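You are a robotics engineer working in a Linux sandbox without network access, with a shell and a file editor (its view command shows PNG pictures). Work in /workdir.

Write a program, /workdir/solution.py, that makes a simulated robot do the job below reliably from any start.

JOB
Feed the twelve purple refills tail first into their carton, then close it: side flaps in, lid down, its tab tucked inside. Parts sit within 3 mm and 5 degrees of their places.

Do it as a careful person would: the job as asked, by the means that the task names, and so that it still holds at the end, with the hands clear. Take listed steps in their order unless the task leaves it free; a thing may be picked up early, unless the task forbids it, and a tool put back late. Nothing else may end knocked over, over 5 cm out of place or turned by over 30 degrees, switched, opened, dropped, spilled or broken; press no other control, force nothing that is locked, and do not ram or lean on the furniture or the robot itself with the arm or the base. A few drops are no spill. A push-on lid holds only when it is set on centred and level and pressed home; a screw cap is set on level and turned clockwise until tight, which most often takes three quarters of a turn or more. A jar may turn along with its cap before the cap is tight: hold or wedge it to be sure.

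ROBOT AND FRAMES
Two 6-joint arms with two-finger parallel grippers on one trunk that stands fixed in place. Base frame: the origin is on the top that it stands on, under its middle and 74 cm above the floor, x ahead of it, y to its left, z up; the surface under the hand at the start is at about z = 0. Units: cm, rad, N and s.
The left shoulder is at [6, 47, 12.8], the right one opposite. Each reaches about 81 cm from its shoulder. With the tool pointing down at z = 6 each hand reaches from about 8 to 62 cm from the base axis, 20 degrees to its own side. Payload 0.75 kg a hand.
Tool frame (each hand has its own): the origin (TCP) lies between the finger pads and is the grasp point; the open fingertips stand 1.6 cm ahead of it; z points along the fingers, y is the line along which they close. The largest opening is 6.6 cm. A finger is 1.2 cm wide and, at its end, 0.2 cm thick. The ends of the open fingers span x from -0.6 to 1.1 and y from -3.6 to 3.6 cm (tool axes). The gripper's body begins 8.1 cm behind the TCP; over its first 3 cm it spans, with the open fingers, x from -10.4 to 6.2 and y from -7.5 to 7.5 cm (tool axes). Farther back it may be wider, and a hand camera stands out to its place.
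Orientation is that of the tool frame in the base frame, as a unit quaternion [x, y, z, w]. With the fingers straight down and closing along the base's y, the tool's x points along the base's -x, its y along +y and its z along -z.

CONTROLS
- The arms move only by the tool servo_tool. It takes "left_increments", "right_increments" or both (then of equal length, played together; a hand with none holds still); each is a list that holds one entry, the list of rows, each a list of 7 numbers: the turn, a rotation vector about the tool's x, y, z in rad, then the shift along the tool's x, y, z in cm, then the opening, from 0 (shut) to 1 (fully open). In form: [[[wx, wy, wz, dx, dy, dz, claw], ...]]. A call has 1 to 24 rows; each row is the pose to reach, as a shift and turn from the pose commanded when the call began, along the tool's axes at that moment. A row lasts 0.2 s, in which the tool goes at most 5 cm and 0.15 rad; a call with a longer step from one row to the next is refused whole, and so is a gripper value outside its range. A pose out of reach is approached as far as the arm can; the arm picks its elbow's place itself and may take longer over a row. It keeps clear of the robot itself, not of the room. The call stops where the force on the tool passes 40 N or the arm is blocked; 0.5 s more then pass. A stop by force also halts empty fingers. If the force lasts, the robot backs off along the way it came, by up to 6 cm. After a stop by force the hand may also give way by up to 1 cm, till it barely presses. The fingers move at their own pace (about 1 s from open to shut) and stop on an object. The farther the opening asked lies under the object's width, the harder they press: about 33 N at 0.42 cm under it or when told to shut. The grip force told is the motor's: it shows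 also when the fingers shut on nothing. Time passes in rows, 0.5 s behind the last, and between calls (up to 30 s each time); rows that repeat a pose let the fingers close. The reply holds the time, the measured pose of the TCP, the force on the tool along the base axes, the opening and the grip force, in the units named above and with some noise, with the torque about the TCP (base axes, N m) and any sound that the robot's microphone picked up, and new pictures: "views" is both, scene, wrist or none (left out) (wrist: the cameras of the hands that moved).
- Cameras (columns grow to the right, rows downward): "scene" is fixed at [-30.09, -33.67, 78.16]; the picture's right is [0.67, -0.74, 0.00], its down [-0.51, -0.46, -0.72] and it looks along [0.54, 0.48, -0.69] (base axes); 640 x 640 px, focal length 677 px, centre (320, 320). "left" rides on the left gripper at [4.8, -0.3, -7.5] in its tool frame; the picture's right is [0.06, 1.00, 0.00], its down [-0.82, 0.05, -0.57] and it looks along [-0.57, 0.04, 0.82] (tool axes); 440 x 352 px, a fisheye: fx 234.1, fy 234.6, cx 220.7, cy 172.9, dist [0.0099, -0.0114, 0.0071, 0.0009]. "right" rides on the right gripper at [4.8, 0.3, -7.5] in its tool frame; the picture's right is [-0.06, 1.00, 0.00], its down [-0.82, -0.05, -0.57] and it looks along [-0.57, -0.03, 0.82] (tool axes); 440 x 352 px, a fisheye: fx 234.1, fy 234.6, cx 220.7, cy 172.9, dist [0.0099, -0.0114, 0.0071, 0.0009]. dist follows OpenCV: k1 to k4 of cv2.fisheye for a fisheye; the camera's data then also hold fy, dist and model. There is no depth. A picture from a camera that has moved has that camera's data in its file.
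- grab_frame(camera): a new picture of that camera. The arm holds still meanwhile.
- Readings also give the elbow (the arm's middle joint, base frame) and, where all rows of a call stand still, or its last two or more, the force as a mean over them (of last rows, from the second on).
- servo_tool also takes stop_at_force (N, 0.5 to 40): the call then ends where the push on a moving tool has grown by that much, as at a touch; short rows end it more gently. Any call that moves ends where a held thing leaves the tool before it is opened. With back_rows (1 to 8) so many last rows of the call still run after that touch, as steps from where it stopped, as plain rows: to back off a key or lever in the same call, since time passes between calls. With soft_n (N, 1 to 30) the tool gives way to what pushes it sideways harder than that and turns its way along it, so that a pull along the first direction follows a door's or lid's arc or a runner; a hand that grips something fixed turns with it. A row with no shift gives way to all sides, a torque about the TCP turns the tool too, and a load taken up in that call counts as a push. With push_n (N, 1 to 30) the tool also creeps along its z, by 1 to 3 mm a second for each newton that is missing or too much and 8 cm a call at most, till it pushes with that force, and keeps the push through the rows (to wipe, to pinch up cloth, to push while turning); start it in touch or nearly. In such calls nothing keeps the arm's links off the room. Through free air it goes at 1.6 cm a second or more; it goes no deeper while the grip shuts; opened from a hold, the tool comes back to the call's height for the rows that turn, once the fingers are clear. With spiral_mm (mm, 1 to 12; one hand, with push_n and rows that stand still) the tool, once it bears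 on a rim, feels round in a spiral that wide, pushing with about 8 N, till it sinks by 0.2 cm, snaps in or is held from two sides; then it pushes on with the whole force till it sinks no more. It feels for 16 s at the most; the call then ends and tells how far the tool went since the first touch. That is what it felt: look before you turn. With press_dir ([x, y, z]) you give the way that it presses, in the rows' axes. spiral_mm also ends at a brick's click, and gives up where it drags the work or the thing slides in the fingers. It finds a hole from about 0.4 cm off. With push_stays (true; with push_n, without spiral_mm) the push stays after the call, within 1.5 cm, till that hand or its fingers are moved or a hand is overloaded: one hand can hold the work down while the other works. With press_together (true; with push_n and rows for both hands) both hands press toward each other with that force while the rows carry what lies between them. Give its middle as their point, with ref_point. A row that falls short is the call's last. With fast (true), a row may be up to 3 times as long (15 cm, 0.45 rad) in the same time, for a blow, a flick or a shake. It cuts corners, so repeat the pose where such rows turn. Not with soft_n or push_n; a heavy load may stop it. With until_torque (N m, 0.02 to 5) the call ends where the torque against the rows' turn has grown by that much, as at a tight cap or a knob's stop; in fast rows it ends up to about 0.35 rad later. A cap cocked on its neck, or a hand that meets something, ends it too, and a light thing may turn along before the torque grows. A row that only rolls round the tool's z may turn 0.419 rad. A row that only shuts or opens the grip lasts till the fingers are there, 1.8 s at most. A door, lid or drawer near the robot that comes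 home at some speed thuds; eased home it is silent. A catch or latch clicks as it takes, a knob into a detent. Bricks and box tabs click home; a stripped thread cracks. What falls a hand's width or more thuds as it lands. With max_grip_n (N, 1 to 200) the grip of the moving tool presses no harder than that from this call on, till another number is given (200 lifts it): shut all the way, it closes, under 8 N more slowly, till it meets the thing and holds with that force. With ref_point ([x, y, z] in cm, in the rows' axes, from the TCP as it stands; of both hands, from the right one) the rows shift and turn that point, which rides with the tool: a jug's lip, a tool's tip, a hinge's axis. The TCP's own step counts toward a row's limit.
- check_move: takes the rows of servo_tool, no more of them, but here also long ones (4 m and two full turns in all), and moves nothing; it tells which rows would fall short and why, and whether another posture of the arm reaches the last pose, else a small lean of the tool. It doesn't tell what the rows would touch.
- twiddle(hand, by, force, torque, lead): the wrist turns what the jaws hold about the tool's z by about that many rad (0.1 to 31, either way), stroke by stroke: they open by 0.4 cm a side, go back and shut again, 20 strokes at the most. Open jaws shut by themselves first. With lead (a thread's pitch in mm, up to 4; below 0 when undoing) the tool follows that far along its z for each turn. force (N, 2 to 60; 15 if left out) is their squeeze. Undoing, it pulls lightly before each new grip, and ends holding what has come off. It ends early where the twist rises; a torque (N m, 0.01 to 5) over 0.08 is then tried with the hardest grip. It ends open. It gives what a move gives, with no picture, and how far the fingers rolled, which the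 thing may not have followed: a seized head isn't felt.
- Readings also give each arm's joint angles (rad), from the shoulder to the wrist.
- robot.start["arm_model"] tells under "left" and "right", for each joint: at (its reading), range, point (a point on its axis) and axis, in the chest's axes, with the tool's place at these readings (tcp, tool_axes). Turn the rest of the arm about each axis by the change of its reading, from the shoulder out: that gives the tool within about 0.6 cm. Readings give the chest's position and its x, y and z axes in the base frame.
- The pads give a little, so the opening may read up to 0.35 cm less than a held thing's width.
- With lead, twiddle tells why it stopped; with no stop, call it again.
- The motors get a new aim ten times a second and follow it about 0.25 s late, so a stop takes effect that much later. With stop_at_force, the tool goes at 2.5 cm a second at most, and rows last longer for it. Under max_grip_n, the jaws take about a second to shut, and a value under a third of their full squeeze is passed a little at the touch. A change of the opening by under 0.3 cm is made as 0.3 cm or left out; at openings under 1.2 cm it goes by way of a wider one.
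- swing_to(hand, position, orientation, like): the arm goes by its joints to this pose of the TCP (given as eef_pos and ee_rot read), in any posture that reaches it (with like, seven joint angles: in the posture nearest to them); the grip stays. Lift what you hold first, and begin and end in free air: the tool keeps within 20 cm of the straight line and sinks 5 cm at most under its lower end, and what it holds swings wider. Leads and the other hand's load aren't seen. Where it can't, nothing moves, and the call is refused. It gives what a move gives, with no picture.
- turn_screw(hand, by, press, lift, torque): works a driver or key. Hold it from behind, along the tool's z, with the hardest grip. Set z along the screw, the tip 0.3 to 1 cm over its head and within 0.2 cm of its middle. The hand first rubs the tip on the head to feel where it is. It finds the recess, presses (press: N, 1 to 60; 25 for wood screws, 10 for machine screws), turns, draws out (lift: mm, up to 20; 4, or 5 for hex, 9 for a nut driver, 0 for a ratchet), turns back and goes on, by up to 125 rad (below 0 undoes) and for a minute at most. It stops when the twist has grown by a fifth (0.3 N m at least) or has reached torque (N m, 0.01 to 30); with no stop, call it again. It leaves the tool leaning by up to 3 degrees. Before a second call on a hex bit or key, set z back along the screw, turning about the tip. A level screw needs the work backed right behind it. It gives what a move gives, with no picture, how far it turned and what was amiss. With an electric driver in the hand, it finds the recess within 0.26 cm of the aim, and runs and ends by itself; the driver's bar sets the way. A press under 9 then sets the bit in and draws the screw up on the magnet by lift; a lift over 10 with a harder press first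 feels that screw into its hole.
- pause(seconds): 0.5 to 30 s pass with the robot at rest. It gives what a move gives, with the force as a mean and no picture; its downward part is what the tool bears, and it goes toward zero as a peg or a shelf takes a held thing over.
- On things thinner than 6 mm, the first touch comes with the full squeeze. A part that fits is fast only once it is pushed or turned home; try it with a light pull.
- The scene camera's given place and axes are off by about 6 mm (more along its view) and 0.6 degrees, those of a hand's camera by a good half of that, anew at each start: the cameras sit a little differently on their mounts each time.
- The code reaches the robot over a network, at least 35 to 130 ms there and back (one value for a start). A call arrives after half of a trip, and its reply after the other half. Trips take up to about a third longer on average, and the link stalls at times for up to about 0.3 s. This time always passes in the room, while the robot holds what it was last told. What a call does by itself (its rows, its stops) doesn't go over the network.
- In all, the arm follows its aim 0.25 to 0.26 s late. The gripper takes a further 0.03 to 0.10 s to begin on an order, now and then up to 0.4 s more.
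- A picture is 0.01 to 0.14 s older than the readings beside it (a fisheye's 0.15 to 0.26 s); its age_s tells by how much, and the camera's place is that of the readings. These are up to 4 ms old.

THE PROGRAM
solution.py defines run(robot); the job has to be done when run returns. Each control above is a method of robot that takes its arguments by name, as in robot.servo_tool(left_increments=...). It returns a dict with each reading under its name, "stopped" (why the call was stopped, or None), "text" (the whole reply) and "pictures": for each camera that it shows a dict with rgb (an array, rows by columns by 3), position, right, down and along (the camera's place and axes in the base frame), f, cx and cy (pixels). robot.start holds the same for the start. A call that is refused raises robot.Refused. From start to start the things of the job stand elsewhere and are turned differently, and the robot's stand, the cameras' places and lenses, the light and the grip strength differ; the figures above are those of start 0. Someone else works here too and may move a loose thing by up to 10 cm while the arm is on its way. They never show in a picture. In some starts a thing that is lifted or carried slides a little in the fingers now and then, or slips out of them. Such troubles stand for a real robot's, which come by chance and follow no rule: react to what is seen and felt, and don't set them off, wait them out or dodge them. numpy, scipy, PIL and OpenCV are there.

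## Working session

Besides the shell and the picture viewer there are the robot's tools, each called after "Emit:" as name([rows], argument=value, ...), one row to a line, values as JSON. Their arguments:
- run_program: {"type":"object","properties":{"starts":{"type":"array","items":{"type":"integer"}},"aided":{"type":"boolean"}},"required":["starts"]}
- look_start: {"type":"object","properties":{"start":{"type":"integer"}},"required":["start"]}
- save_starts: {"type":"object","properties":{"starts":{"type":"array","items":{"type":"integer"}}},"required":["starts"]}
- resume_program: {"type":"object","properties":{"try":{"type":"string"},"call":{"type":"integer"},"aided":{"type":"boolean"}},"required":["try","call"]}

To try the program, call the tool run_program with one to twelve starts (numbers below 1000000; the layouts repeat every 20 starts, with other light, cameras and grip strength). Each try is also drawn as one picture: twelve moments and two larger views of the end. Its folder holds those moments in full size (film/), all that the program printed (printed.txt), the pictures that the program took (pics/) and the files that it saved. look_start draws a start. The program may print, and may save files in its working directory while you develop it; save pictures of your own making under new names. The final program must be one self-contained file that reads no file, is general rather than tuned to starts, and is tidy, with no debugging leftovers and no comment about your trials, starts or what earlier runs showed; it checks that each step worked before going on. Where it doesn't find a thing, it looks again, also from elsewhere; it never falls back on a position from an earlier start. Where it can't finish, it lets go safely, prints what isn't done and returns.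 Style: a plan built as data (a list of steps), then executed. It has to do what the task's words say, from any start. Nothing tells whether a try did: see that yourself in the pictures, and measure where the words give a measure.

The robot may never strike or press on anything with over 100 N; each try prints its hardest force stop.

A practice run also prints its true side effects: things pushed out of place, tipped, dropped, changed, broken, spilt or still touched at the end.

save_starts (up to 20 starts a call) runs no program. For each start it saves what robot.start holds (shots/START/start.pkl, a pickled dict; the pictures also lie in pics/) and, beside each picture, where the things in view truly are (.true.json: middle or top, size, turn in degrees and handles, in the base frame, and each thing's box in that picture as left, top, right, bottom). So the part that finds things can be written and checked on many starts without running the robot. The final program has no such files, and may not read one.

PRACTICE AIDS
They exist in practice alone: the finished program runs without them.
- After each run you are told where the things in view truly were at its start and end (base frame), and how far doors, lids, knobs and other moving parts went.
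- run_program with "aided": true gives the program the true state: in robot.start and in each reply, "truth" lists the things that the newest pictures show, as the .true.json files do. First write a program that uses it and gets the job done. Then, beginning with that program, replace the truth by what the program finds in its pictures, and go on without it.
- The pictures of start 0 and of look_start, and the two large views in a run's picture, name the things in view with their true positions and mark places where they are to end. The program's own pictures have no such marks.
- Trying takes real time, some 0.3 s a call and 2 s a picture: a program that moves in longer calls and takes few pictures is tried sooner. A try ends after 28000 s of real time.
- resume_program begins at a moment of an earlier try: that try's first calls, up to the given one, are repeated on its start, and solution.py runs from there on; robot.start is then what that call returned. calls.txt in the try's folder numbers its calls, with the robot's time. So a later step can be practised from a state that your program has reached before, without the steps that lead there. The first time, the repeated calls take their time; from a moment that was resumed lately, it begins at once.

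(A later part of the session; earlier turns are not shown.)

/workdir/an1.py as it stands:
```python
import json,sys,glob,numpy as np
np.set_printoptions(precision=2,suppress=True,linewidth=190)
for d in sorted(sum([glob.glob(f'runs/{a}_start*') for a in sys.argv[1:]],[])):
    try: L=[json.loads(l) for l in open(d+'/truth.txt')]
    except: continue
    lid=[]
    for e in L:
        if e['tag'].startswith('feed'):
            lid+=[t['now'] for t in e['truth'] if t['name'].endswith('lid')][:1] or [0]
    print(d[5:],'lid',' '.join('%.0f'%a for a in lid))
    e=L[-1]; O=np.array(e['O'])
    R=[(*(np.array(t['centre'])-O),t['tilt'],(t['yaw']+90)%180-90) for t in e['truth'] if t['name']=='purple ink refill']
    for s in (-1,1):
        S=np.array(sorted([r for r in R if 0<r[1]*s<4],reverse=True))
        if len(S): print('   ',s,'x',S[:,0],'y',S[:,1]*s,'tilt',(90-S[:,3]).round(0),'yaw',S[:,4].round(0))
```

```bash
cd /workdir; cat src/b_board.py | sed -n 120,193p; for d in runs/147*; do echo $d; cat $d/fill.txt | cut -c1-110; done 2>/dev/null | head -120
```

```text
    middle = np.array([24.0, 0, 0])
    shifts = np.array([(x, y, 0) for x in np.arange(-16, 16.1) for y in np.arange(-20, 20.1)])
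    guesses = []
    for yaw in np.radians(np.arange(-30, 31, 3)):
        R = turn([0, 0, yaw])
        view = camera.at(R.T @ (camera.p - middle), R.T @ camera.R)
        points, _, n = (a[::2] for a in outline(view, slots, free))
        if len(points) > 20:
            score = contrast(image, free, view.project(points + (shifts @ R)[:, None]), n, 4)
            guesses.append((score.max(), view.at(view.p - shifts[score.argmax()] @ R, view.R)))
    views = [view for _, view in sorted(guesses, key=lambda guess: -guess[0])[:3]]
    if known is not None:
        views.append(camera.at(known.p, known.R))
    fits = [fit_board(view, slots, free, view, np.diag([0.1] * 3 + [30.0] * 3)) for view in views]
    view, match, _ = max(fits, key=lambda fit: fit[1], default=(None, 0, None))
    return view if match > 0.45 else None


def board_frame(camera, view):
    """The board's origin and axes in the base frame, from one camera placed in both frames."""
    R = camera.R @ view.R.T
    origin = camera.p - R @ view.p
    ray = unit(origin - camera.p)
    return origin - ray * origin[2] / ray[2], turn([0, 0, turn_of(R)[2]])


def colours(camera, points):
    """The picture's colours at a grid of points."""
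    uv = camera.project(points).astype(np.float32)
    return cv2.remap(blurred(camera.rgb, 0.6), uv[..., 0], uv[..., 1], cv2.INTER_LINEAR)


def swing_of(view, head, up):
    """The turn about x by which a refill hangs out of line, from its stripes; None where none shows."""
    angles = np.radians(np.arange(-15, 15.01, 0.25))
    down, across = np.meshgrid(np.arange(5, 17, 0.15), np.arange(-2.2, 2.21, 0.1), indexing="ij")
    stripes = []
    for angle in angles:
        u = turn([angle, 0, 0]) @ up
        face = np.log(colours(view, head - down[..., None] * u + across[..., None] * np.cross(u, [1, 0, 0])) + 8)
        stripes.append(abs(np.median(np.diff(face, axis=1), axis=0)).sum() / 3)
    return angles[np.argmax(stripes)] if max(stripes) > 1.4 else None


def at_rim(x, y):
    return np.stack(np.broadcast_arrays(x, y, RIM), -1)


def patch(camera, xs, ys):
    """The colour of a rectangle at the height of the rim, relative to that of the mat."""
    here, mat = (np.median(colours(camera, at_rim(np.linspace(*x, 8)[:, None], np.linspace(*y, 8))), axis=(0, 1))
                 for x, y in ((xs, ys), ((-0.5, 0.5), (4.8, 5.5))))
    return (here + 1) / (mat + 1)


def lid_angle(camera):
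    """How far the lid stands open, in degrees. Seen from above, a raised lid widens from its hinge."""
    if patch(camera, (-1, 1.5), (-2, 1)).mean() < 1.7:
        return 90.0
    x = np.arange(-1.5, 2.1, 0.06)
    start, slope = (a.reshape(-1, 1) for a in np.meshgrid(np.arange(1.3, 3.2, 0.02), np.arange(-0.1, 0.6, 0.005)))
    y = start + slope * (HALF_X - x)
    width = widening = 0
    for side in (1, -1):
        inner, outer = (np.sqrt(colours(camera, at_rim(x, side * (y + gap)))) for gap in (-0.06, 0.06))
        best = np.linalg.norm((outer - inner).mean(1), axis=-1).argmax()
        width, widening = width + start[best, 0], widening + slope[best, 0]
    return np.degrees(np.arctan2(widening * (camera.p[2] - RIM), width + widening * (HALF_X - camera.p[0])))


def flap_shows(camera, side):
    """Whether, seen from above, plain card lies beside the mouth where the bluish mat should show."""
    red, _, blue = patch(camera, (0.6, 1.4), (3.25 * side, 3.5 * side))
    return red > 1.14 * blue
runs/147_start1384
61 1 c-1-1 -3 L9 y0
99 2 c-1+1 17 -14 L35 y32
136 3 c-0-1 18 10 -15 L305 y133
161 4 c-0+1 18 16 9 -15 L2305 y3232
191 5 c-0-1 18 16 9 5 -15 L23005 y13233
219 6 c-0+1 18 16 13 10 2 -14 L222305 y323232
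247 7 c-0-1 19 16 14 10 8 -1 -15 L2223304 y1313133
277 8 c-0+1 19 16 14 11 9 6 -4 -17 L22233402 y32323142
308 9 c-0-1 19 16 14 11 9 6 -4 -10 -20 L233344000 y131313233
360 10 c-0+0 19 16 14 11 9 6 4 1 -6 -14 L2233445550 y3232323220
422 11 c-1-1 18 16 13 11 8 6 3 1 -4 -16 -21 L22334455500 y23232323330
450 12 c-1+0 18 16 13 11 8 6 3 1 -4 -6 -9 -21 L223344555550 y323232322120
runs/147_start6000
61 1 c-0-1 -4 L9 y3
96 2 c-1+1 -5 -14 L95 y32
123 3 c-1-1 -1 -5 -14 L995 y013
154 4 c-1+1 8 -8 -10 -14 L0775 y3242
184 5 c-1-1 8 3 -10 -13 -15 L00554 y23323
213 6 c-1+1 15 12 1 -12 -15 -17 L450443 y314242
239 7 c-0-1 15 12 2 -3 -15 -17 -20 L4500211 y2323323
271 8 c-0+1 16 12 10 7 5 -14 -17 -20 L45566000 y31323242
308 9 c-0+0 13 10 8 5 2 -11 -19 -20 L55667000 y32323123
356 10 c-0+0 17 13 12 8 7 2 -1 -3 -12 L333444441 y333331332
389 11 c-0+0 19 17 14 12 8 7 2 0 -3 -6 -19 L22334444552 y33232322323
416 12 c-1+1 18 16 13 11 8 6 1 -1 -4 -6 -10 -20 L223344455550 y323232132332
runs/147_start6042
65 1 c-0-1 16 L1 y1
101 2 c-0+1 19 17 L22 y03
130 3 c-0-1 19 17 13 L223 y122
161 4 c-0+1 19 16 13 8 L0000 y0313
186 5 c-0-1 19 16 13 9 4 L00000 y12323
213 6 c-0+1 20 17 14 12 8 3 L111220 y031313
240 7 c-0+0 20 17 15 12 8 3 -2 L1112200 y0222323
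269 8 c-0+1 20 17 15 12 8 6 2 -3 L11111120 y03131323
296 9 c-0+0 20 17 15 11 8 5 2 -4 -10 L111112200 y032222323
325 10 c-1+1 7 4 1 -1 -4 -6 -9 -12 -15 -17 L8777665543 y0314132323
runs/147_start6063
63 1 c-0-1 18 L2 y2
98 2 c-0+1 -2 -6 L99 y03
126 3 c-0-1 8 -5 -8 L499 y332
153 4 c-0+1 19 11 -5 -8 L2099 y2313
185 5 c-0-1 1 -2 -6 -11 -14 L98665 y31332
211 6 c-0+1 3 -8 -10 -13 -18 -18 L022221 y424224
240 7 c-1-1 3 -3 -8 -11 -15 -18 -19 L0001000 y2332323
306 8 c-0-1 20 18 13 10 8 5 0 -2 L22223342 y23323214
335 9 c-0-1 20 18 13 11 8 5 1 0 -13 L122223420 y233232043
365 10 c-0+0 20 18 13 11 8 5 1 -1 -7 -9 L1222233220 y3223231323
392 11 c-1+0 19 17 12 10 7 4 0 -1 -7 -10 -17 L12222332200 y33323214323
428 12 c-1+1 19 18 13 10 8 5 0 0 -5 -6 -11 -17 L102233333331 y232323323223
runs/147_start6085
62 1 c-0-1 14 L0 y3
96 2 c-0+1 19 17 L22 y13
122 3 c-0-1 19 17 13 L223 y322
150 4 c-0+1 20 18 15 12 L1223 y1323
176 5 c-0-1 20 18 15 12 4 L12230 y32313
203 6 c-0+1 20 18 15 12 9 2 L122220 y132323
230 7 c-0-1 20 18 15 12 9 7 -2 L1222230 y3231313
260 8 c-0+1 20 18 15 13 10 7 4 -4 L12222330 y13232313
290 9 c-0+0 20 18 15 12 10 7 4 1 -9 L112223340 y323132213
318 10 c-0+1 19 17 14 12 9 7 4 2 -3 -11 L1122333440 y2322231323
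348 11 c-1+0 19 17 14 12 9 7 4 1 -3 -5 -16 L11223344450 y23323221323
385 12 c-1+1 19 17 14 12 9 7 3 1 -3 -4 -8 -18 L112233444550 y232223132313
runs/147_start6107
63 1 c-0-1 14 L0 y0
98 2 c-0+1 14 11 L11 y03
132 3 c-0-1 19 16 10 L220 y023
163 4 c-0+1 20 16 13 10 L0000 y0423
191 5 c-0-1 20 17 14 10 5 L00000 y02313
220 6 c-0+1 20 17 14 11 8 4 L000000 y042323
255 7 c-0-1 20 17 14 11 8 4 -3 L0000000 y0232323
283 8 c-0+1 20 17 15 12 9 6 3 0 L00001123 y04232322
312 9 c-0+0 20 16 14 11 9 6 2 -1 -9 L000011230 y033232313
344 10 c-0+1 20 16 14 11 9 6 4 1 -2 -10 L0001122330 y0423232322
370 11 c-1+0 20 16 14 11 9 6 4 1 -2 -11 -17 L00011223300 y03323232303
401 12 c-1+1 19 16 13 11 8 6 3 1 -2 -5 -8 -17 L001112233440 y032323232223
runs/147_start6129
64 1 c-1-1 -3 L9 y2
98 2 c-0+1 13 -13 L06 y32
125 3 c-0-1 14 11 -13 L006 y233
162 4 c-0+1 18 16 8 -16 L2304 y3132
190 5 c-0-1 18 16 9 5 -16 L23004 y23134
217 6 c-0+1 19 16 13 10 1 -16 L233304 y313132
244 7 c-0-1 19 17 13 11 2 -1 -17 L2333013 y2313233
271 8 c-0+1 19 17 14 11 8 5 2 -17 L23344553 y31313132
309 9 c-1+0 18 16 13 10 8 5 1 -10 -21 L233445500 y222222223
335 10 c-1+1 16 13 10 8 5 2 -1 -12 -20 L334445500 y132323132
379 11 c-1-1 16 13 10 8 5 2 0 -3 -6 -21 L3344555660 y3132323113
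417 12 c-1+0 17 13 11 8 6 3 1 -2 -5 -10 -11 L23445566666 y23232323220
runs/147_start6176
61 1 c-0-1 14 L0 y3
95 2 c-0+1 -2 -5 L99 y03
122 3 c-0-1 11 -6 -8 L299 y332
158 4 c-0+1 17 9 -16 -18 L2032 y1323
191 5 c-0-1 17 9 3 -16 -18 L20032 y21342
226 6 c-1+1 17 13 9 2 -19 -20 L233000 y132323
254 7 c-1-1 17 13 10 2 -3 -19 -20 L2330000 y2131332
295 8 c-1+1 17 14 10 8 5 -5 -19 -20 L23444000 y13232123
326 9 c-1-1 18 14 11 9 5 3 -10 -19 -20 L244455000 y313130323
381 10 c-1+0 19 16 13 11 8 5 3 -1 -3 -6 L2233445545 y2333333230
411 11 c-1+0 16 14 11 9 6 4 -1 -3 -6 -17 L2334444440 y2323231303
501 12 c-1+0 19 16 14 11 9 6 4 -1 -3 -7 -9 -19 L122334444440 y223232313030
```

```bash
cd /workdir; ls runs/145_start6000 2>/dev/null | head -30; for r in 138 139 140 141 142 143 144 145 146; do for d in runs/${r}_start*; do [ -f $d/fill.txt ] && echo "$d: $(head -4 $d/fill.txt | cut -d' ' -f4- | tr '\n' '|')"; done; done; grep -n "HEIGHTS\|REFILLS\|^TAILS" src_old4/*.py
```

```text
0063_l_fill.pkl
0095_r_fill.pkl
0125_l_fill.pkl
0152_r_fill.pkl
0180_l_fill.pkl
0236_r_fill.pkl
0263_l_fill.pkl
calls.txt
fill.txt
film
film.png
held.txt
locate.txt
pics
printed.txt
solution.py
state_4_30.txt
truth.txt
runs/144_start1384: 18 L0 y3|18 14 L00 y11|18 15 12 L000 y303|19 15 11 8 L0000 y1113|
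runs/144_start6000: 19 L1 y2|16 12 L10 y04|18 13 -6 L019 y222|17 14 9 -8 L0009 y0431|
runs/144_start6021: 17 L0 y3|19 17 L12 y23|19 17 10 L120 y323|20 17 14 8 L1220 y2323|
runs/144_start6042: 16 L1 y3|18 15 L00 y13|18 15 11 L000 y313|19 15 11 8 L0000 y2313|
runs/144_start6063: 19 L2 y2|18 -4 L09 y13|18 12 -6 L009 y232|18 11 9 -10 L0008 y0223|
runs/144_start6085: 18 L0 y2|19 -4 L09 y03|19 -3 -6 L099 y202|1 -4 -7 -10 L9988 y0313|
runs/144_start6107: 18 L0 y3|17 13 L00 y23|19 17 11 L120 y323|18 14 11 7 L0000 y2413|
runs/144_start6129: 17 L0 y2|18 15 L00 y03|18 15 12 L000 y223|20 17 14 8 L1110 y0323|
runs/144_start6151: 19 L1 y3|19 16 L11 y13|19 17 11 L120 y313|19 17 14 6 L1220 y1313|
runs/144_start6176: 19 L2 y3|17 13 L00 y13|17 14 10 L000 y323|19 17 14 7 L1220 y1313|
runs/145_start1384: 14 L1 y3|16 13 L11 y23|19 17 13 L223 y312|19 -1 -5 -7 L0999 y2303|
runs/145_start6000: 18 L3 y3|17 14 L00 y23|17 12 -7 L019 y322|2 0 -5 -8 L9999 y0311|
runs/145_start6042: 18 L2 y3|19 17 L23 y22|19 9 6 L232 y313|1 -1 -5 -7 L9999 y1214|
runs/145_start6063: 18 L3 y3|18 16 L23 y23|18 17 12 L233 y322|19 17 -4 -7 L0199 y2403|
runs/145_start6085: 16 L0 y3|19 17 L22 y23|13 12 -6 L229 y323|13 12 -5 -8 L2299 y1332|
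runs/145_start6176: 18 L2 y1|14 13 L20 y03|19 17 13 L122 y112|
runs/146_start1384: 18 L2 y0|18 16 L23 y03|19 16 13 L233 y013|19 16 13 11 L2223 y0323|
runs/146_start6000: 14 L0 y2|18 -6 L39 y12|18 10 -9 L318 y231|18 13 11 -9 L3338 y1213|
runs/146_start6042: 18 L3 y2|18 16 L33 y03|18 16 12 L334 y212|19 17 13 11 L2333 y0313|
runs/146_start6063: 18 L3 y3|18 17 L23 y13|18 17 13 L233 y313|17 14 12 L333 y322|
runs/146_start6085: 18 L3 y3|18 16 L33 y13|18 16 13 L334 y312|19 17 13 11 L2333 y1313|
runs/146_start6176: 13 L1 y3|18 16 L23 y20|18 16 11 L233 y303|19 16 12 11 L2222 y2022|
src_old4/f3_comb.py:6:TAILS = [1.42, 1.35, 1.0, 0.9, 0.38, 0.28, -0.28, -0.38, -0.93, -1.03, -1.58, -1.68]
src_old4/f5_plan.py:7:REFILLS = [(("left", "right")[n % 2], x, 20.6 if n < 2 else 20.4 if n > 9 else 20.1) for n, x in enumerate(TAILS)]
src_old4/f5_plan.py:14:    *(Step(f"feed refill {n + 1}", feed, refill, 6) for n, refill in enumerate(REFILLS)),
```

```bash
cd /workdir; for r in 144 145 146 147; do d=$(ls -d runs/${r}_start* | head -1); echo == $r; grep -n "^HEIGHTS\|^REFILLS\|^TAILS\|^LEAN\|^GRASP\|^ROW\|^INWARD\|^BIAS\|^LEANS" -A1 $d/solution.py | grep -v "^--" | cut -c1-170; done; for d in runs/144_start*; do echo $d; tail -9 $d/fill.txt | cut -d' ' -f2-; done | head -100
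```

```text
== 144
690:GRASP = 19.5               # the height at which a refill is taken from its rack
691-CARRY = 22.8               # the height at which a refill's tail travels
692:ROW = 1.6                  # the y at which a tail is aimed, so that it bears lightly on the side wall
693:INWARD = 1.0               # degrees by which the head leans off that wall meanwhile
694:BIAS = {"left": -0.02, "right": 0.07}      # by which a hand's camera puts the tail too far back
695-
1076:REFILLS = [(("left", "right")[n % 2], 1.63 - 0.652 * (n // 2) + 0.13 * (-1) ** n,
1077-            20.6 if n == 0 else 20.4 if n > 9 else 20.1) for n in range(12)]
== 145
690:GRASP = 19.5               # the height at which a refill is taken from its rack
691-CARRY = 22.8               # the height at which a refill's tail travels
692:ROW = 1.49                 # the y at which a tail is aimed, so that it bears lightly on the side wall
693:INWARD = 1.0               # degrees by which the head leans off that wall meanwhile
694:LEAN = 1.8                 # and toward the hinge, so that it cannot tip forward
695:BIAS = {"left": 0.01, "right": 0.16}       # by which a hand's camera puts the tail too far back
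696-
853:TAILS = [1.42, 1.35, 1.0, 0.9, 0.38, 0.28, -0.28, -0.38, -0.93, -1.03, -1.58, -1.68]
854-
1152:REFILLS = [(("left", "right")[n % 2], x, 20.6 if n < 2 else 20.4 if n > 9 else 20.1) for n, x in enumerate(TAILS)]
1153-
== 146
694:GRASP = 19.0               # the height at which a refill is taken from its rack
695-CARRY = 22.8               # the height at which a refill's tail travels
696:ROW = 1.49                 # the y at which a tail is aimed, so that it bears lightly on the side wall
697:INWARD = 1.0               # degrees by which the head leans off that wall meanwhile
698:LEAN = 1.8                 # and toward the hinge, so that it cannot tip forward
699:BIAS = {"left": 0.01, "right": 0.16}       # by which a hand's camera puts the tail too far back
700-
857:TAILS = [1.25, 1.15, 0.72, 0.62, 0.28, 0.18, -0.2, -0.3, -0.64, -0.74, -1.15, -1.25]
858-# Where a row's heads are to rest, from over their tails: two toward either wall, the middle two upright.
1154:REFILLS = [(("left", "right")[n % 2], x, 21.6 if n < 2 else 20.8 if n < 4 else 20.1) for n, x in enumerate(TAILS)]
1155-
== 147
695:GRASP = 19.3               # the height at which a refill is taken from its rack
696-CARRY = 22.8               # the height at which a refill's tail travels
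697:ROW = 1.49                 # the y at which a tail is aimed, so that it bears lightly on the side wall
698:INWARD = 1.0               # degrees by which the head leans off that wall meanwhile
699:BIAS = {"left": 0.01, "right": 0.16}       # by which a hand's camera puts the tail too far back
700-
857:TAILS = [1.78, 1.62, 1.08, 0.88, 0.42, 0.22, -0.24, -0.44, -0.92, -1.1, -1.66, -1.8]
858-
1169:HEIGHTS = [22.0, 22.0, 20.8, 20.3] + [19.95] * 6 + [20.4] * 2
1170:REFILLS = [(("left", "right")[n % 2], x - 0.27 * (n < 2), HEIGHTS[n], 1.8 * (n < 2)) for n, x in enumerate(TAILS)]
1171-
runs/144_start1384
2 c-1+1 18 14 L00 y11
3 c-0-1 18 15 12 L000 y303
4 c-0+1 19 15 11 8 L0000 y1113
5 c-0-1 19 15 11 8 3 L00000 y30322
6 c-0+1 20 17 14 12 9 0 L112230 y232320
7 c-0-1 19 15 11 8 5 1 -13 L0000005 y3132301
8 c+1+4 21 19 16 13 11 7 2 -5 L11223337 y06060020
9 c+1+4 21 19 16 14 11 8 3 0 -4 L011222223 y060600200
10 c+1+5 13 10 7 5 2 -1 -6 -8 -13 -16 L5554444332 y0808003007
runs/144_start6000
4 c-0+1 17 14 9 -8 L0009 y0431
5 c-0-1 17 14 9 6 -10 L00008 y22132
6 c-0+1 18 14 9 6 1 -14 L000005 y043112
7 c-0+0 18 14 9 6 2 -2 -16 L0000003 y1223013
8 c-0+1 17 14 9 6 3 0 -7 -18 L00001102 y04311032
9 c-1+0 19 17 12 9 6 3 -1 -4 -21 L122233340 y122300203
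10 c-1+0 19 18 11 9 6 4 1 -1 -5 -21 L1144555560 y2223333202
11 c-1-1 18 18 11 9 6 4 1 -2 -4 -15 -21 L11344455500 y22232323033
12 c-1+1 18 18 11 9 6 4 1 -1 -4 -6 -11 -13 L113344555555 y133232323121
runs/144_start6021
4 c-0+1 20 17 14 8 L1220 y2323
5 c-0-1 20 18 14 8 5 L12200 y32313
6 c-0+1 20 18 15 8 5 1 L122000 y232323
7 c-0-1 20 18 15 8 5 1 -2 L1220000 y3232313
8 c-0+1 20 18 15 12 9 7 3 -5 L12233440 y23232323
9 c-0+0 20 17 15 12 10 7 4 -5 -9 L122334400 y323232323
10 c-1+0 19 17 14 12 9 7 4 2 -2 -11 L1223344551 y2323232323
11 c-1+0 19 17 14 12 9 6 4 1 -2 -13 -16 L12233445500 y32323232323
12 c-1+0 19 17 14 12 9 7 4 1 -2 -4 -7 -10 L122334455667 y232323232322
runs/144_start6042
1 c-1-1 16 L1 y3
2 c-0+1 18 15 L00 y13
3 c-0-1 18 15 11 L000 y313
4 c-0+1 19 15 11 8 L0000 y2313
5 c-0-1 19 15 12 8 4 L00000 y31321
6 c-0+1 19 15 12 9 4 0 L000000 y231303
7 c-0-1 4 2 -1 -4 -7 -10 -12 L9887766 y3232122
runs/144_start6063
4 c-0+1 18 11 9 -10 L0008 y0223
5 c-0-1 19 15 12 4 -12 L11106 y23132
6 c-0+1 19 15 13 9 2 -13 L112306 y122234
7 c-0-1 20 15 13 9 2 -2 -16 L1123004 y2313232
8 c-0+1 19 15 13 9 7 4 1 -17 L11233440 y12223233
9 c-0+1 19 15 13 9 7 4 1 -2 -20 L112334550 y122232303
10 c-0+1 20 15 13 9 7 4 2 -1 -11 -20 L1123344400 y1222323034
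11 c-1+0 19 15 12 9 7 4 1 -1 -5 -16 -21 L11233444400 y23132321132
12 c-1+0 19 15 13 9 7 4 2 -2 -5 -8 -10 -21 L112333444440 y231323212302
runs/144_start6085
4 c-0+1 1 -4 -7 -10 L9988 y0313
5 c-0-1 5 -9 -11 -14 -17 L05443 y33232
6 c-0+1 14 11 -11 -14 -17 -19 L563322 y132424
7 c-0-1 14 11 -2 -10 -14 -18 -18 L5600000 y3123332
8 c-0+0 19 18 14 11 6 5 2 -6 L22333430 y32233320
9 c-0-1 19 18 14 12 6 5 2 0 -11 L123334340 y323242303
10 c-0+1 19 18 14 12 6 6 1 1 -6 -11 L1223242320 y2323332022
11 c-0+0 20 18 15 12 7 5 0 -1 -7 -10 -18 L12234112102 y23233330220
12 c-1+0 19 17 13 11 6 2 -3 -4 -10 -11 -16 -21 L122340000000 y232333302232
runs/144_start6107
4 c-0+1 18 14 11 7 L0000 y2413
5 c-0-1 20 17 14 11 6 L12220 y32222
6 c-0+1 20 17 15 12 6 1 L122200 y241303
7 c-0-1 20 18 15 12 6 2 -2 L1122000 y3232223
8 c-0+1 20 18 15 12 6 2 -1 -5 L11220000 y23130323
9 c-0-1 20 18 15 12 9 6 3 0 -9 L112223330 y323222323
10 c-0+0 20 18 15 12 9 6 3 1 -2 -12 L1122233440 y2323132323
11 c-1+0 20 17 15 12 9 6 3 1 -2 -13 -16 L11222334500 y32221232322
12 c-1+0 20 17 14 12 9 6 4 1 -2 -4 -7 -19 L112233445560 y232313332223
runs/144_start6129
4 c-0+1 20 17 14 8 L1110 y0323
5 c-0-1 19 17 14 8 5 L11100 y22313
6 c-0+1 20 18 15 8 5 2 L112000 y032313
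7 c-0-1 19 16 13 8 5 2 -2 L0000000 y2231323
8 c-0+1 20 18 15 12 9 7 4 2 L11233344 y13232313
9 c-0+0 20 17 15 12 9 7 4 1 -9 L112333440 y123232323
10 c-1+0 19 17 14 12 9 7 3 1 -2 -12 L1123334450 y1323232323
11 c-1+0 19 17 14 11 9 6 3 1 -2 -5 -16 L11233344550 y12323232323
12 c-1+0 19 17 14 11 9 6 3 1 -2 -4 -7 -10 L112334445566 y123232323221
runs/144_start6151
4 c-1+1 19 17 14 6 L1220 y1313
5 c-0-1 20 17 14 11 8 L12233 y31323
6 c-0+1 20 17 14 11 8 2 L122220 y231322
7 c-0-1 20 17 15 11 9 5 -1 L1222220 y3232302
8 c-0+1 20 17 15 11 9 6 -2 -6 L12222200 y23232212
9 c-1+0 20 17 14 11 9 6 3 0 -9 L122233340 y323231213
10 c-1+1 19 17 14 11 9 6 3 -1 -4 -13 L1222333330 y2323221223
11 c-1+0 19 17 14 11 9 6 3 -1 -4 -13 -16 L12223333300 y32323121313
12 c-1+1 19 17 14 11 9 6 3 -1 -4 -7 -10 -19 L112233333330 y232322122323
runs/144_start6176
4 c-0+1 19 17 14 7 L1220 y1313
5 c-0-1 20 17 14 8 3 L12200 y32313
6 c-0+1 20 18 14 12 8 1 L122220 y131313
7 c-0-1 20 18 15 12 9 7 -2 L1222330 y3231312
8 c-0+0 20 18 15 13 9 7 4 -4 L12233340 y13231313
9 c-0+0 20 18 15 12 9 7 4 -5 -9 L122333400 y223232213
10 c-1+0 19 17 14 12 8 6 2 0 -4 -11 L1222222330 y2323231223
11 c-1+0 19 17 14 12 9 6 2 -1 -4 -7 -16 L11223333330 y22323221322
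12 c-1+0 19 17 14 12 9 7 3 0 -3 -5 -8 -20 L112233334450 y132323132311
```

```bash
cd /workdir; grep -n "^LEAN" final_v2.py; for d in runs/147_start*; do echo "== $d: $(grep -v '^\[' $d/printed.txt | cut -c1-60 | sort | uniq -c | tr '\n' '|' | sed 's/  */ /g')"; done; python3 an1.py 147 | grep -v lid; sed -n '/FORCED/,$p' runs/147_start6107/ob.txt | cut -c1-150 | head -60
```

```text
691:LEAN = 2.1                 # degrees by which a refill is set down leaning toward the hinge
== runs/147_start1384:  1 Done: twelve refills are in the carton, and it is closed.| 3 feed refill 10: the refill's tail has caught at the mouth| 3 feed refill 11: the refill's tail has caught at the mouth| 1 forced| 1 lef1 lid0 rig1 tuc83|
== runs/147_start6000:  1 Done: twelve refills are in the carton, and it is closed.| 2 feed refill 10: the refill's tail has caught at the mouth| 1 feed refill 9: the refill's tail has caught at the mouth| 1 forced| 1 lef1 lid0 rig1 tuc83|
== runs/147_start6042:  1 Not done: feed refill 11; feed refill 12; crease the tab; st| 1 feed refill 11: the refill has swung in the fingers| 7 feed refill 11: the refill's tail has caught at the mouth| 1 lef112 lid120 rig118 tuc12|
== runs/147_start6063:  1 Not done: tuck in the tab; clear the hands| 1 feed refill 12: the refill's tail has caught at the mouth| 3 feed refill 8: the refill's tail has caught at the mouth| 1 lef9 lid38 rig9 tuc46| 5 tuck in the tab: the lid does not stay down, so its tab is n|
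== runs/147_start6085:  1 Done: twelve refills are in the carton, and it is closed.| 1 feed refill 12: the refill's tail has caught at the mouth| 1 lef1 lid0 rig1 tuc83|
== runs/147_start6107:  1 Not done: tuck in the tab; clear the hands| 1 forced| 1 lef3 lid8 rig3 tuc88| 5 tuck in the tab: the lid does not stay down, so its tab is n|
== runs/147_start6129:  1 Done: twelve refills are in the carton, and it is closed.| 1 Some refills may still lean off their places.| 1 feed refill 11: the refill's tail has caught at the mouth| 1 feed refill 12: the refill's tail has caught at the mouth| 1 feed refill 9: the refill's tail has caught at the mouth| 1 lef1 lid0 rig1 tuc83|
== runs/147_start6176:  1 Done: twelve refills are in the carton, and it is closed.| 2 feed refill 10: the refill's tail has caught at the mouth| 5 feed refill 12: the refill's tail has caught at the mouth| 1 lef1 lid0 rig1 tuc83|
    -1 x [ 1.7  0.6  0.1 -0.7 -1.1 -1.7] y [1.2 1.3 1.2 1.2 1.2 1.1] tilt [2. 0. 1. 0. 0. 0.] yaw [  3.  27.   0.   0.  -1. -15.]
    1 x [ 1.8  0.9  0.3 -0.2 -1.3 -2.1] y [1.3 1.2 1.3 1.3 1.3 0.9] tilt [1. 0. 0. 1. 0. 0.] yaw [  7.  28.   3.   1. -20.  13.]
    -1 x [ 1.7  0.7  0.  -0.5 -1.1 -2. ] y [1.2 1.2 1.2 1.1 1.2 1.2] tilt [2. 0. 0. 0. 0. 0.] yaw [ 4. -3. -3. -7. -3. -6.]
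    1 x [ 1.8  0.9  0.2 -0.6 -1.3 -1.8] y [1.3 1.3 1.3 1.3 1.3 1.3] tilt [2. 0. 0. 0. 0. 0.] yaw [ 2. -1. -2. -8. -6. -4.]
    -1 x [ 0.7  0.1 -0.4 -0.9 -1.5] y [0.8 1.1 1.1 1.2 1.2] tilt [-8. -7. -6. -5. -4.] yaw [-5.  0. -1. -1.  1.]
    1 x [ 0.4 -0.1 -0.6 -1.2 -1.7] y [1.3 1.4 1.3 1.3 1.3] tilt [-7. -7. -6. -5. -3.] yaw [ 1.  0. -1.  0. -1.]
    -1 x [ 1.9  1.1  0.6 -0.2 -0.8 -1.6] y [1.3 1.3 1.3 1.4 1.3 1.2] tilt [0. 0. 1. 1. 1. 0.] yaw [-3. -2. -1. -6. -4. -6.]
    1 x [ 1.7  0.9  0.2 -0.3 -1.  -1.8] y [1.3 1.3 1.3 1.1 1.3 1.2] tilt [0. 1. 1. 1. 0. 0.] yaw [ 4.  1.  0.  7. -3. -4.]
    -1 x [ 1.9  1.1  0.5 -0.2 -0.9 -1.6] y [1.2 1.2 1.2 1.2 1.2 1.1] tilt [1. 0. 0. 0. 0. 0.] yaw [-1. -1. -2. -2. -2. -2.]
    1 x [ 1.7  0.8  0.2 -0.5 -1.1 -1.8] y [1.3 1.2 1.3 1.3 1.3 1.3] tilt [1. 0. 0. 0. 0. 0.] yaw [-2. -1. -2. -2. -2. -2.]
    -1 x [ 2.   1.3  0.7  0.  -0.7 -1.7] y [0.8 1.2 1.2 1.2 1.2 1.2] tilt [ 0.  0.  0.  0.  0. -2.] yaw [ 2.  2.  0. -2.  0.  0.]
    1 x [ 1.6  1.   0.3 -0.3 -1.  -1.9] y [1.3 1.3 1.3 1.2 1.1 1.3] tilt [ 0.  0.  0.  0.  0. -1.] yaw [ 3.  3.  2.  8. -1. -1.]
    -1 x [ 1.8  0.6  0.  -0.7 -1.3 -1.9] y [1.3 1.3 1.3 1.3 1.3 1.3] tilt [2. 0. 0. 0. 0. 0.] yaw [ 3.  7.  7.  7.  0. -9.]
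    1 x [ 1.9  0.9  0.2 -0.4 -1.  -2. ] y [1.2 1.2 1.2 1.3 1.3 1. ] tilt [2. 0. 0. 0. 0. 0.] yaw [ 2.  9.  8.  7. -1.  9.]
    -1 x [ 1.9  1.1  0.4 -0.2 -0.8 -1.6] y [1.2 1.3 1.3 1.2 1.2 1.2] tilt [1. 0. 0. 0. 0. 0.] yaw [ -2.  -2. -13.  -2. -14.   0.]
    1 x [ 1.7  0.8  0.1 -0.6 -1.2 -1.9] y [1.3 1.3 1.3 1.3 1.  0.9] tilt [ 2.  0.  0.  0.  0. -1.] yaw [ -1.  -6. -12. -12.   2.  -5.]
FORCED
580 l   push -0.52 -> -1.60
590     slid [-0.33 -1.62 18.77] [-1.54 -1.72 18.82] [ 2.   1.3  0.7  0.4 -1.7 -2. ] c-1+0
594 r == stand the refills upright F[ -2.16 -12.62   6.08] w4.56 lef121 lid122 rig118 tuc53 c-1+0 L000000103222
606 r == fold in the right flap F[ 0.3  -0.82  0.77] w5.56 lef121 lid122 rig19 tuc53 c-0+0 L000000003221
621 l == fold in the left flap F[-0.26  0.53  1.31] w6.59 lef33 lid121 rig24 tuc52 c-1+3 L000000003221
623 l glide F[0.34 0.53 1.11] w4.29 lef24 lid125 rig20 tuc65 c-7+1 L988877665544
625 l glide F[-1.17  0.68  0.39] w2.94 lef-0 lid67 rig20 tuc52 c-5+0 L888776655443
627 r fingers F[ 0.2  -1.03  0.43] w6.59 lef-0 lid67 rig8 tuc52 c-5+0 L888776655443
629 l glide F[-0.67  0.76  0.35] w2.24 lef-0 lid49 rig11 tuc52 c-0+1 L776655443322
631 l glide F[-0.5   0.97  0.39] w1.62 lef-0 lid33 rig8 tuc32 c-0+3 L766554433221
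634 r slide_off F[ 0.08 -5.28  1.85] w6.59 lef0 lid35 rig8 tuc44 c-0+0 L766654443221
645 l slide_off F[-0.88  5.44 -0.55] w1.62 lef10 lid40 rig10 tuc45 c-0-1 L66554433221
646 r == bring the lid down F[ 0.92 -1.2   2.33] w1.30 lef10 lid40 rig10 tuc45 c-0-1 L66554433221
648 r fingers F[ 0.57 -1.26  1.93] w2.24 lef7 lid32 rig7 tuc45 c-0-1 L66554433221
650 r fingers F[ 0.37 -1.33  1.47] w3.24 lef6 lid25 rig6 tuc45 c-0-1 L66554433221
662 l fingers F[-2.5  -1.09  1.2 ] w6.59 lef6 lid24 rig6 tuc66 c-0-1 L5433221
666 l fingers F[-2.09 -1.3   0.63] w5.51 lef6 lid24 rig6 tuc93 c-0-1 L5433221
668 r fingers F[ 0.21 -1.39  1.05] w4.13 lef4 lid16 rig4 tuc89 c-0-1 L5433221
670 r fingers F[ 0.03 -1.41  0.73] w4.89 lef2 lid8 rig2 tuc88 c-1-1 L6543221
675 l leave_tab F[-3.08  3.78  3.55] w6.59 lef2 lid8 rig2 tuc88 c-1-1 L6433221
679 r press_home F[ 0.46 -1.28  1.8 ] w3.02 lef3 lid8 rig3 tuc88 c-1+0 L5433221
683 TOP 5.6 False False lef3 lid8 rig3 tuc88 c-1+0
700 r fingers F[ 0.82 -1.35  1.85] w2.05 lef3 lid8 rig3 tuc88 c-1+0 L
702 r fingers F[ 0.64 -1.41  1.37] w3.16 lef3 lid8 rig3 tuc88 c-1+0 L
715 l fingers F[-2.36 -1.01  0.62] w5.40 lef3 lid8 rig3 tuc88 c-1+0 L
719 l fingers F[-1.76 -1.1   0.42] w4.10 lef3 lid8 rig3 tuc88 c+3+0 L
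721 r fingers F[ 0.34 -1.48  0.75] w4.59 lef3 lid8 rig3 tuc88 c+3+0 L
725 r press_home F[ 0.62 -1.39  1.73] w2.97 lef3 lid8 rig3 tuc88 c+2+0 L
730 l leave_tab F[-3.31  3.43  3.81] w6.59 lef3 lid8 rig3 tuc88 c-0+0 L
732 r fingers F[ 0.23 -1.52  0.7 ] w5.13 lef3 lid8 rig3 tuc88 c-0+0 L
736 r press_home F[ 0.75 -1.37  1.8 ] w3.00 lef3 lid8 rig3 tuc88 c-1+1 L
740 TOP 6.7 False False lef3 lid8 rig3 tuc88 c-1+1
757 r fingers F[ 0.71 -1.32  1.93] w1.94 lef3 lid8 rig3 tuc88 c-1+1 L
759 r fingers F[ 0.49 -1.38  1.41] w3.05 lef3 lid8 rig3 tuc88 c-1+1 L
771 l fingers F[-2.2  -1.15  0.36] w6.59 lef3 lid8 rig3 tuc88 c-1+1 L
775 l fingers F[-1.78 -1.34  0.13] w5.40 lef3 lid8 rig3 tuc88 c+3+0 L
777 r fingers F[ 0.16 -1.56  0.76] w4.51 lef3 lid8 rig3 tuc88 c+2+0 L
781 r press_home F[ 0.31 -1.51  1.47] w3.05 lef3 lid9 rig3 tuc90 c+1+0 L
786 l leave_tab F[-3.69  3.28  3.6 ] w6.59 lef6 lid26 rig6 tuc56 c-0+0 L
788 r fingers F[ 0.05 -1.6   0.75] w4.72 lef3 lid10 rig3 tuc55 c-1+0 L
794 r press_home F[ 0.45 -1.5   1.63] w2.97 lef7 lid29 rig7 tuc44 c-0+0 L
798 TOP 36.6 False False lef9 lid38 rig9 tuc44 c-0+0
815 r fingers F[ 0.74 -1.28  1.97] w2.00 lef8 lid35 rig8 tuc45 c-0+0 L5433221
817 r fingers F[ 0.5  -1.36  1.42] w3.21 lef6 lid26 rig6 tuc45 c-0+0 L5433221
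829 l fingers F[-2.47 -1.25  1.22] w6.59 lef6 lid25 rig6 tuc66 c-0+0 L6433221
833 l fingers F[-2.09 -1.27  0.68] w5.59 lef6 lid26 rig6 tuc93 c-0+0 L6433221
835 r fingers F[ 0.32 -1.43  0.96] w4.19 lef4 lid16 rig4 tuc88 c-0+0 L6433221
837 r fingers F[ 0.22 -1.46  0.94] w4.83 lef4 lid15 rig4 tuc88 c-1+0 L6433221
842 l leave_tab F[-3.3   3.76  3.51] w6.59 lef4 lid15 rig4 tuc87 c-1+0 L6433221
846 r press_home F[ 0.68 -1.35  1.93] w3.02 lef8 lid34 rig8 tuc56 c-1+0 L6433221
850 TOP 36.9 False False lef9 lid38 rig9 tuc56 c-1+0
866 r fingers F[ 0.67 -1.26  2.1 ] w1.30 lef9 lid37 rig9 tuc55 c-1+0 L6433221
868 r fingers F[ 0.35 -1.37  1.41] w2.65 lef6 lid27 rig6 tuc55 c-1+0 L6433221
880 l fingers F[-2.43 -0.91  1.33] w6.59 lef6 lid26 rig6 tuc68 c-1+1 L6433221
884 l fingers F[-2.08 -1.08  0.7 ] w5.59 lef6 lid28 rig6 tuc96 c-1+1 L6433221
886 r fingers F[ 0.22 -1.43  1.1 ] w3.83 lef5 lid21 rig5 tuc94 c-1+0 L6433221
888 r fingers F[ 0.05 -1.49  0.7 ] w4.70 lef3 lid9 rig3 tuc89 c-1+0 L6433221
893 l leave_tab F[-3.51  3.88  3.29] w6.59 lef3 lid9 rig3 tuc88 c-1+0 L6433221
897 r press_home F[ 0.43 -1.39  1.61] w3.00 lef3 lid8 rig3 tuc88 c-1+1 L6433221
```

```bash
cd /workdir; for s in 1384 6000 6063 6085 6129 6176; do echo == $s; sed -n '/== stand the/,$p' runs/147_start$s/ob.txt | sed 's/F\[ */[/; s/  */ /g' | cut -c1-110 | head -11; done
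```

```text
== 1384
639 r == stand the refills upright [-2.41 -12.49 6.1 ] w4.63 lef112 lid124 rig118 tuc38 c-1+0 L213334344000
654 r == fold in the right flap [0.05 -0.85 0.74] w5.60 lef112 lid124 rig12 tuc38 c-0+0 L123334344000
669 l == fold in the left flap [-0.53 0.77 0.78] w6.61 lef14 lid124 rig15 tuc38 c-0+0 L1333434000
671 l glide [-0.43 0.74 1.04] w4.23 lef24 lid102 rig16 tuc47 c-2+2 L1233434010
673 l glide [-0.58 0.86 0.55] w3.02 lef6 lid71 rig16 tuc46 c-1+0 L1334444000
675 r fingers [0.05 -0.96 0.48] w6.57 lef6 lid70 rig6 tuc46 c-1+0 L1334444000
677 l glide [-0.43 0.95 0.45] w2.27 lef3 lid54 rig6 tuc46 c-1+0 L1234444000
679 l glide [-0.49 0.8 0.52] w1.66 lef3 lid39 rig5 tuc46 c-1+0 L1233444000
682 r slide_off [-0.12 -5.43 1.52] w6.57 lef3 lid39 rig9 tuc46 c-1+0 L1233444000
695 l slide_off [-0.68 5.39 0.9 ] w1.66 lef10 lid40 rig10 tuc45 c-1+1 L3444000
696 r == bring the lid down [0.72 -1.12 2.28] w1.30 lef10 lid40 rig10 tuc45 c-1+1 L3444000
== 6000
619 r == stand the refills upright [-2.33 -12.39 6.42] w4.61 lef118 lid124 rig118 tuc49 c-1+0 L221000000200
632 r == fold in the right flap [0.11 -0.69 0.85] w5.60 lef118 lid124 rig21 tuc49 c-1+0 L221000000200
644 l == fold in the left flap [-0.55 0.82 0.73] w6.59 lef13 lid124 rig24 tuc48 c-1-3 L220000001200
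646 l glide [-0.32 0.84 0.96] w4.20 lef19 lid101 rig24 tuc48 c-1+0 L200000000200
648 l glide [-0.59 0.87 0.66] w2.90 lef11 lid70 rig24 tuc48 c-1+0 L200000000200
650 r fingers [0.04 -0.87 0.47] w6.58 lef11 lid70 rig9 tuc48 c-1-3 L200000000200
652 l glide [-0.41 0.97 0.42] w2.30 lef3 lid56 rig10 tuc48 c-1+0 L20000000200
654 l glide [-0.72 0.86 0.57] w1.70 lef8 lid39 rig9 tuc48 c-1+0 L20000000200
657 r slide_off [-0.16 -5.28 1.53] w6.58 lef9 lid39 rig9 tuc48 c-2+0 L20000000210
668 l slide_off [-0.72 5.36 1.42] w1.70 lef9 lid39 rig9 tuc42 c-1+0 L000000200
669 r == bring the lid down [0.75 -1.18 2.1 ] w1.30 lef9 lid39 rig9 tuc42 c-1+0 L000000200
== 6063
697 r == stand the refills upright [-2.5 -12.23 6.5 ] w4.53 lef116 lid121 rig118 tuc44 c-0+0 L000111111000
712 r == fold in the right flap [0.14 -0.72 0.7 ] w5.60 lef116 lid121 rig23 tuc44 c-0+0 L000000000000
727 l == fold in the left flap [-0.54 0.81 0.68] w6.60 lef14 lid120 rig27 tuc44 c-0-2 L00000000000
729 l glide [-0.38 0.79 0.95] w4.20 lef21 lid99 rig28 tuc48 c-1+0 L10000000221
731 l glide [-0.56 0.93 0.72] w3.05 lef14 lid73 rig28 tuc47 c-1+0 L10000000221
733 r fingers [-0.13 -0.99 0.23] w6.55 lef13 lid76 rig7 tuc47 c-2-4 L22111010322
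735 l glide [-0.56 0.87 0.56] w2.30 lef7 lid56 rig8 tuc47 c-2-3 L22100010321
737 l glide [-0.48 0.95 0.49] w1.70 lef6 lid42 rig10 tuc47 c-1+0 L11000000221
740 r slide_off [-0.18 -5.31 1.5 ] w6.58 lef6 lid42 rig10 tuc47 c-1+0 L11000000321
752 l slide_off [-0.7 5.39 1.24] w1.70 lef11 lid44 rig11 tuc47 c-1+1 L2000000221
753 r == bring the lid down [0.84 -1.23 2.3 ] w1.30 lef11 lid44 rig11 tuc47 c-1+1 L2000000221
== 6085
468 r == stand the refills upright [-2.48 -12.17 6.4 ] w4.55 lef114 lid124 rig118 tuc39 c-1+0 L110000000000
483 r == fold in the right flap [-0.11 -0.83 0.59] w5.56 lef114 lid124 rig16 tuc39 c-1+0 L000000000000
498 l == fold in the left flap [-0.52 0.8 0.66] w6.61 lef7 lid124 rig23 tuc40 c-1-2 L000000000000
500 l glide [-0.42 0.85 0.93] w4.21 lef16 lid101 rig20 tuc38 c-1+1 L000000211000
502 l glide [-0.53 0.98 0.54] w2.92 lef4 lid72 rig21 tuc39 c-1+1 L000000211000
504 r fingers [-0.25 -1.06 0.28] w6.55 lef4 lid71 rig8 tuc39 c-1+0 L000000211000
506 l glide [-0.42 0.89 0.62] w2.30 lef5 lid59 rig8 tuc40 c-1+1 L000000211000
508 l glide [-0.42 0.8 0.6 ] w1.42 lef6 lid37 rig9 tuc17 c-2+1 L00000221100
511 r slide_off [-0.29 -5.4 1.59] w6.55 lef2 lid37 rig9 tuc37 c-2+1 L00000221100
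522 l slide_off [-0.67 5.31 1.14] w1.64 lef9 lid39 rig9 tuc37 c-1+1 L0000000000
523 r == bring the lid down [0.69 -1.13 2.18] w1.30 lef9 lid39 rig9 tuc37 c-1+1 L0000000000
== 6129
853 r == stand the refills upright [-2.59 -12.2 6.09] w4.61 lef112 lid126 rig118 tuc42 c-0+0 L220000000000
866 r == fold in the right flap [-0.01 -0.77 0.72] w5.60 lef112 lid125 rig16 tuc42 c-0+0 L220000000000
880 l == fold in the left flap [-0.54 0.69 0.93] w6.59 lef18 lid125 rig21 tuc42 c-1-2 L220000000000
882 l glide [-0.27 0.89 0.73] w4.21 lef14 lid103 rig20 tuc46 c-1+0 L32110000000
884 l glide [-0.64 0.8 0.64] w2.91 lef9 lid69 rig21 tuc46 c-1+0 L32110000000
886 r fingers [-0.13 -0.95 0.34] w6.54 lef9 lid69 rig5 tuc46 c-1+0 L32110000000
888 l glide [-0.44 0.9 0.49] w2.30 lef5 lid56 rig6 tuc45 c-1+0 L32110000000
890 l glide [-0.46 0.89 0.47] w1.73 lef4 lid43 rig6 tuc45 c-1+0 L32211000000
893 r slide_off [-0.32 -5.35 1.59] w6.54 lef4 lid42 rig10 tuc45 c-2+0 L42211100000
903 l slide_off [-0.75 5.4 1.09] w1.71 lef10 lid40 rig10 tuc45 c-2+0 L3322111000
904 r == bring the lid down [0.8 -1.04 2.15] w1.30 lef10 lid40 rig10 tuc45 c-2+0 L3322111000
== 6176
581 r == stand the refills upright [-2.6 -12.04 6.55] w4.56 lef113 lid124 rig118 tuc42 c-1+0 L120000000001
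594 r == fold in the right flap [0.08 -0.71 0.73] w5.56 lef113 lid124 rig15 tuc42 c-0+0 L120000000001
606 l == fold in the left flap [-0.51 0.76 0.64] w6.60 lef10 lid124 rig20 tuc42 c-1-2 L200000000
608 l glide [-0.48 0.8 1.23] w4.24 lef28 lid99 rig17 tuc45 c-1+0 L321100000
610 l glide [-0.61 0.91 0.55] w2.99 lef8 lid70 rig17 tuc44 c-1+0 L322111101
612 r fingers [-0.13 -0.81 0.44] w6.60 lef7 lid70 rig7 tuc44 c-1+0 L322111111
614 l glide [-0.31 0.95 0.47] w2.39 lef4 lid61 rig7 tuc44 c-1+0 L322111111
616 l glide [-0.6 0.87 0.48] w1.79 lef5 lid42 rig7 tuc44 c-1+0 L322111111
619 r slide_off [-0.14 -5.32 1.54] w6.60 lef5 lid42 rig10 tuc43 c-1+0 L322211111
630 l slide_off [-0.78 5.34 1.21] w1.79 lef8 lid35 rig8 tuc40 c-1+0 L3222111
631 r == bring the lid down [0.65 -1.14 2.13] w1.30 lef8 lid35 rig8 tuc40 c-1+0 L3222111
```

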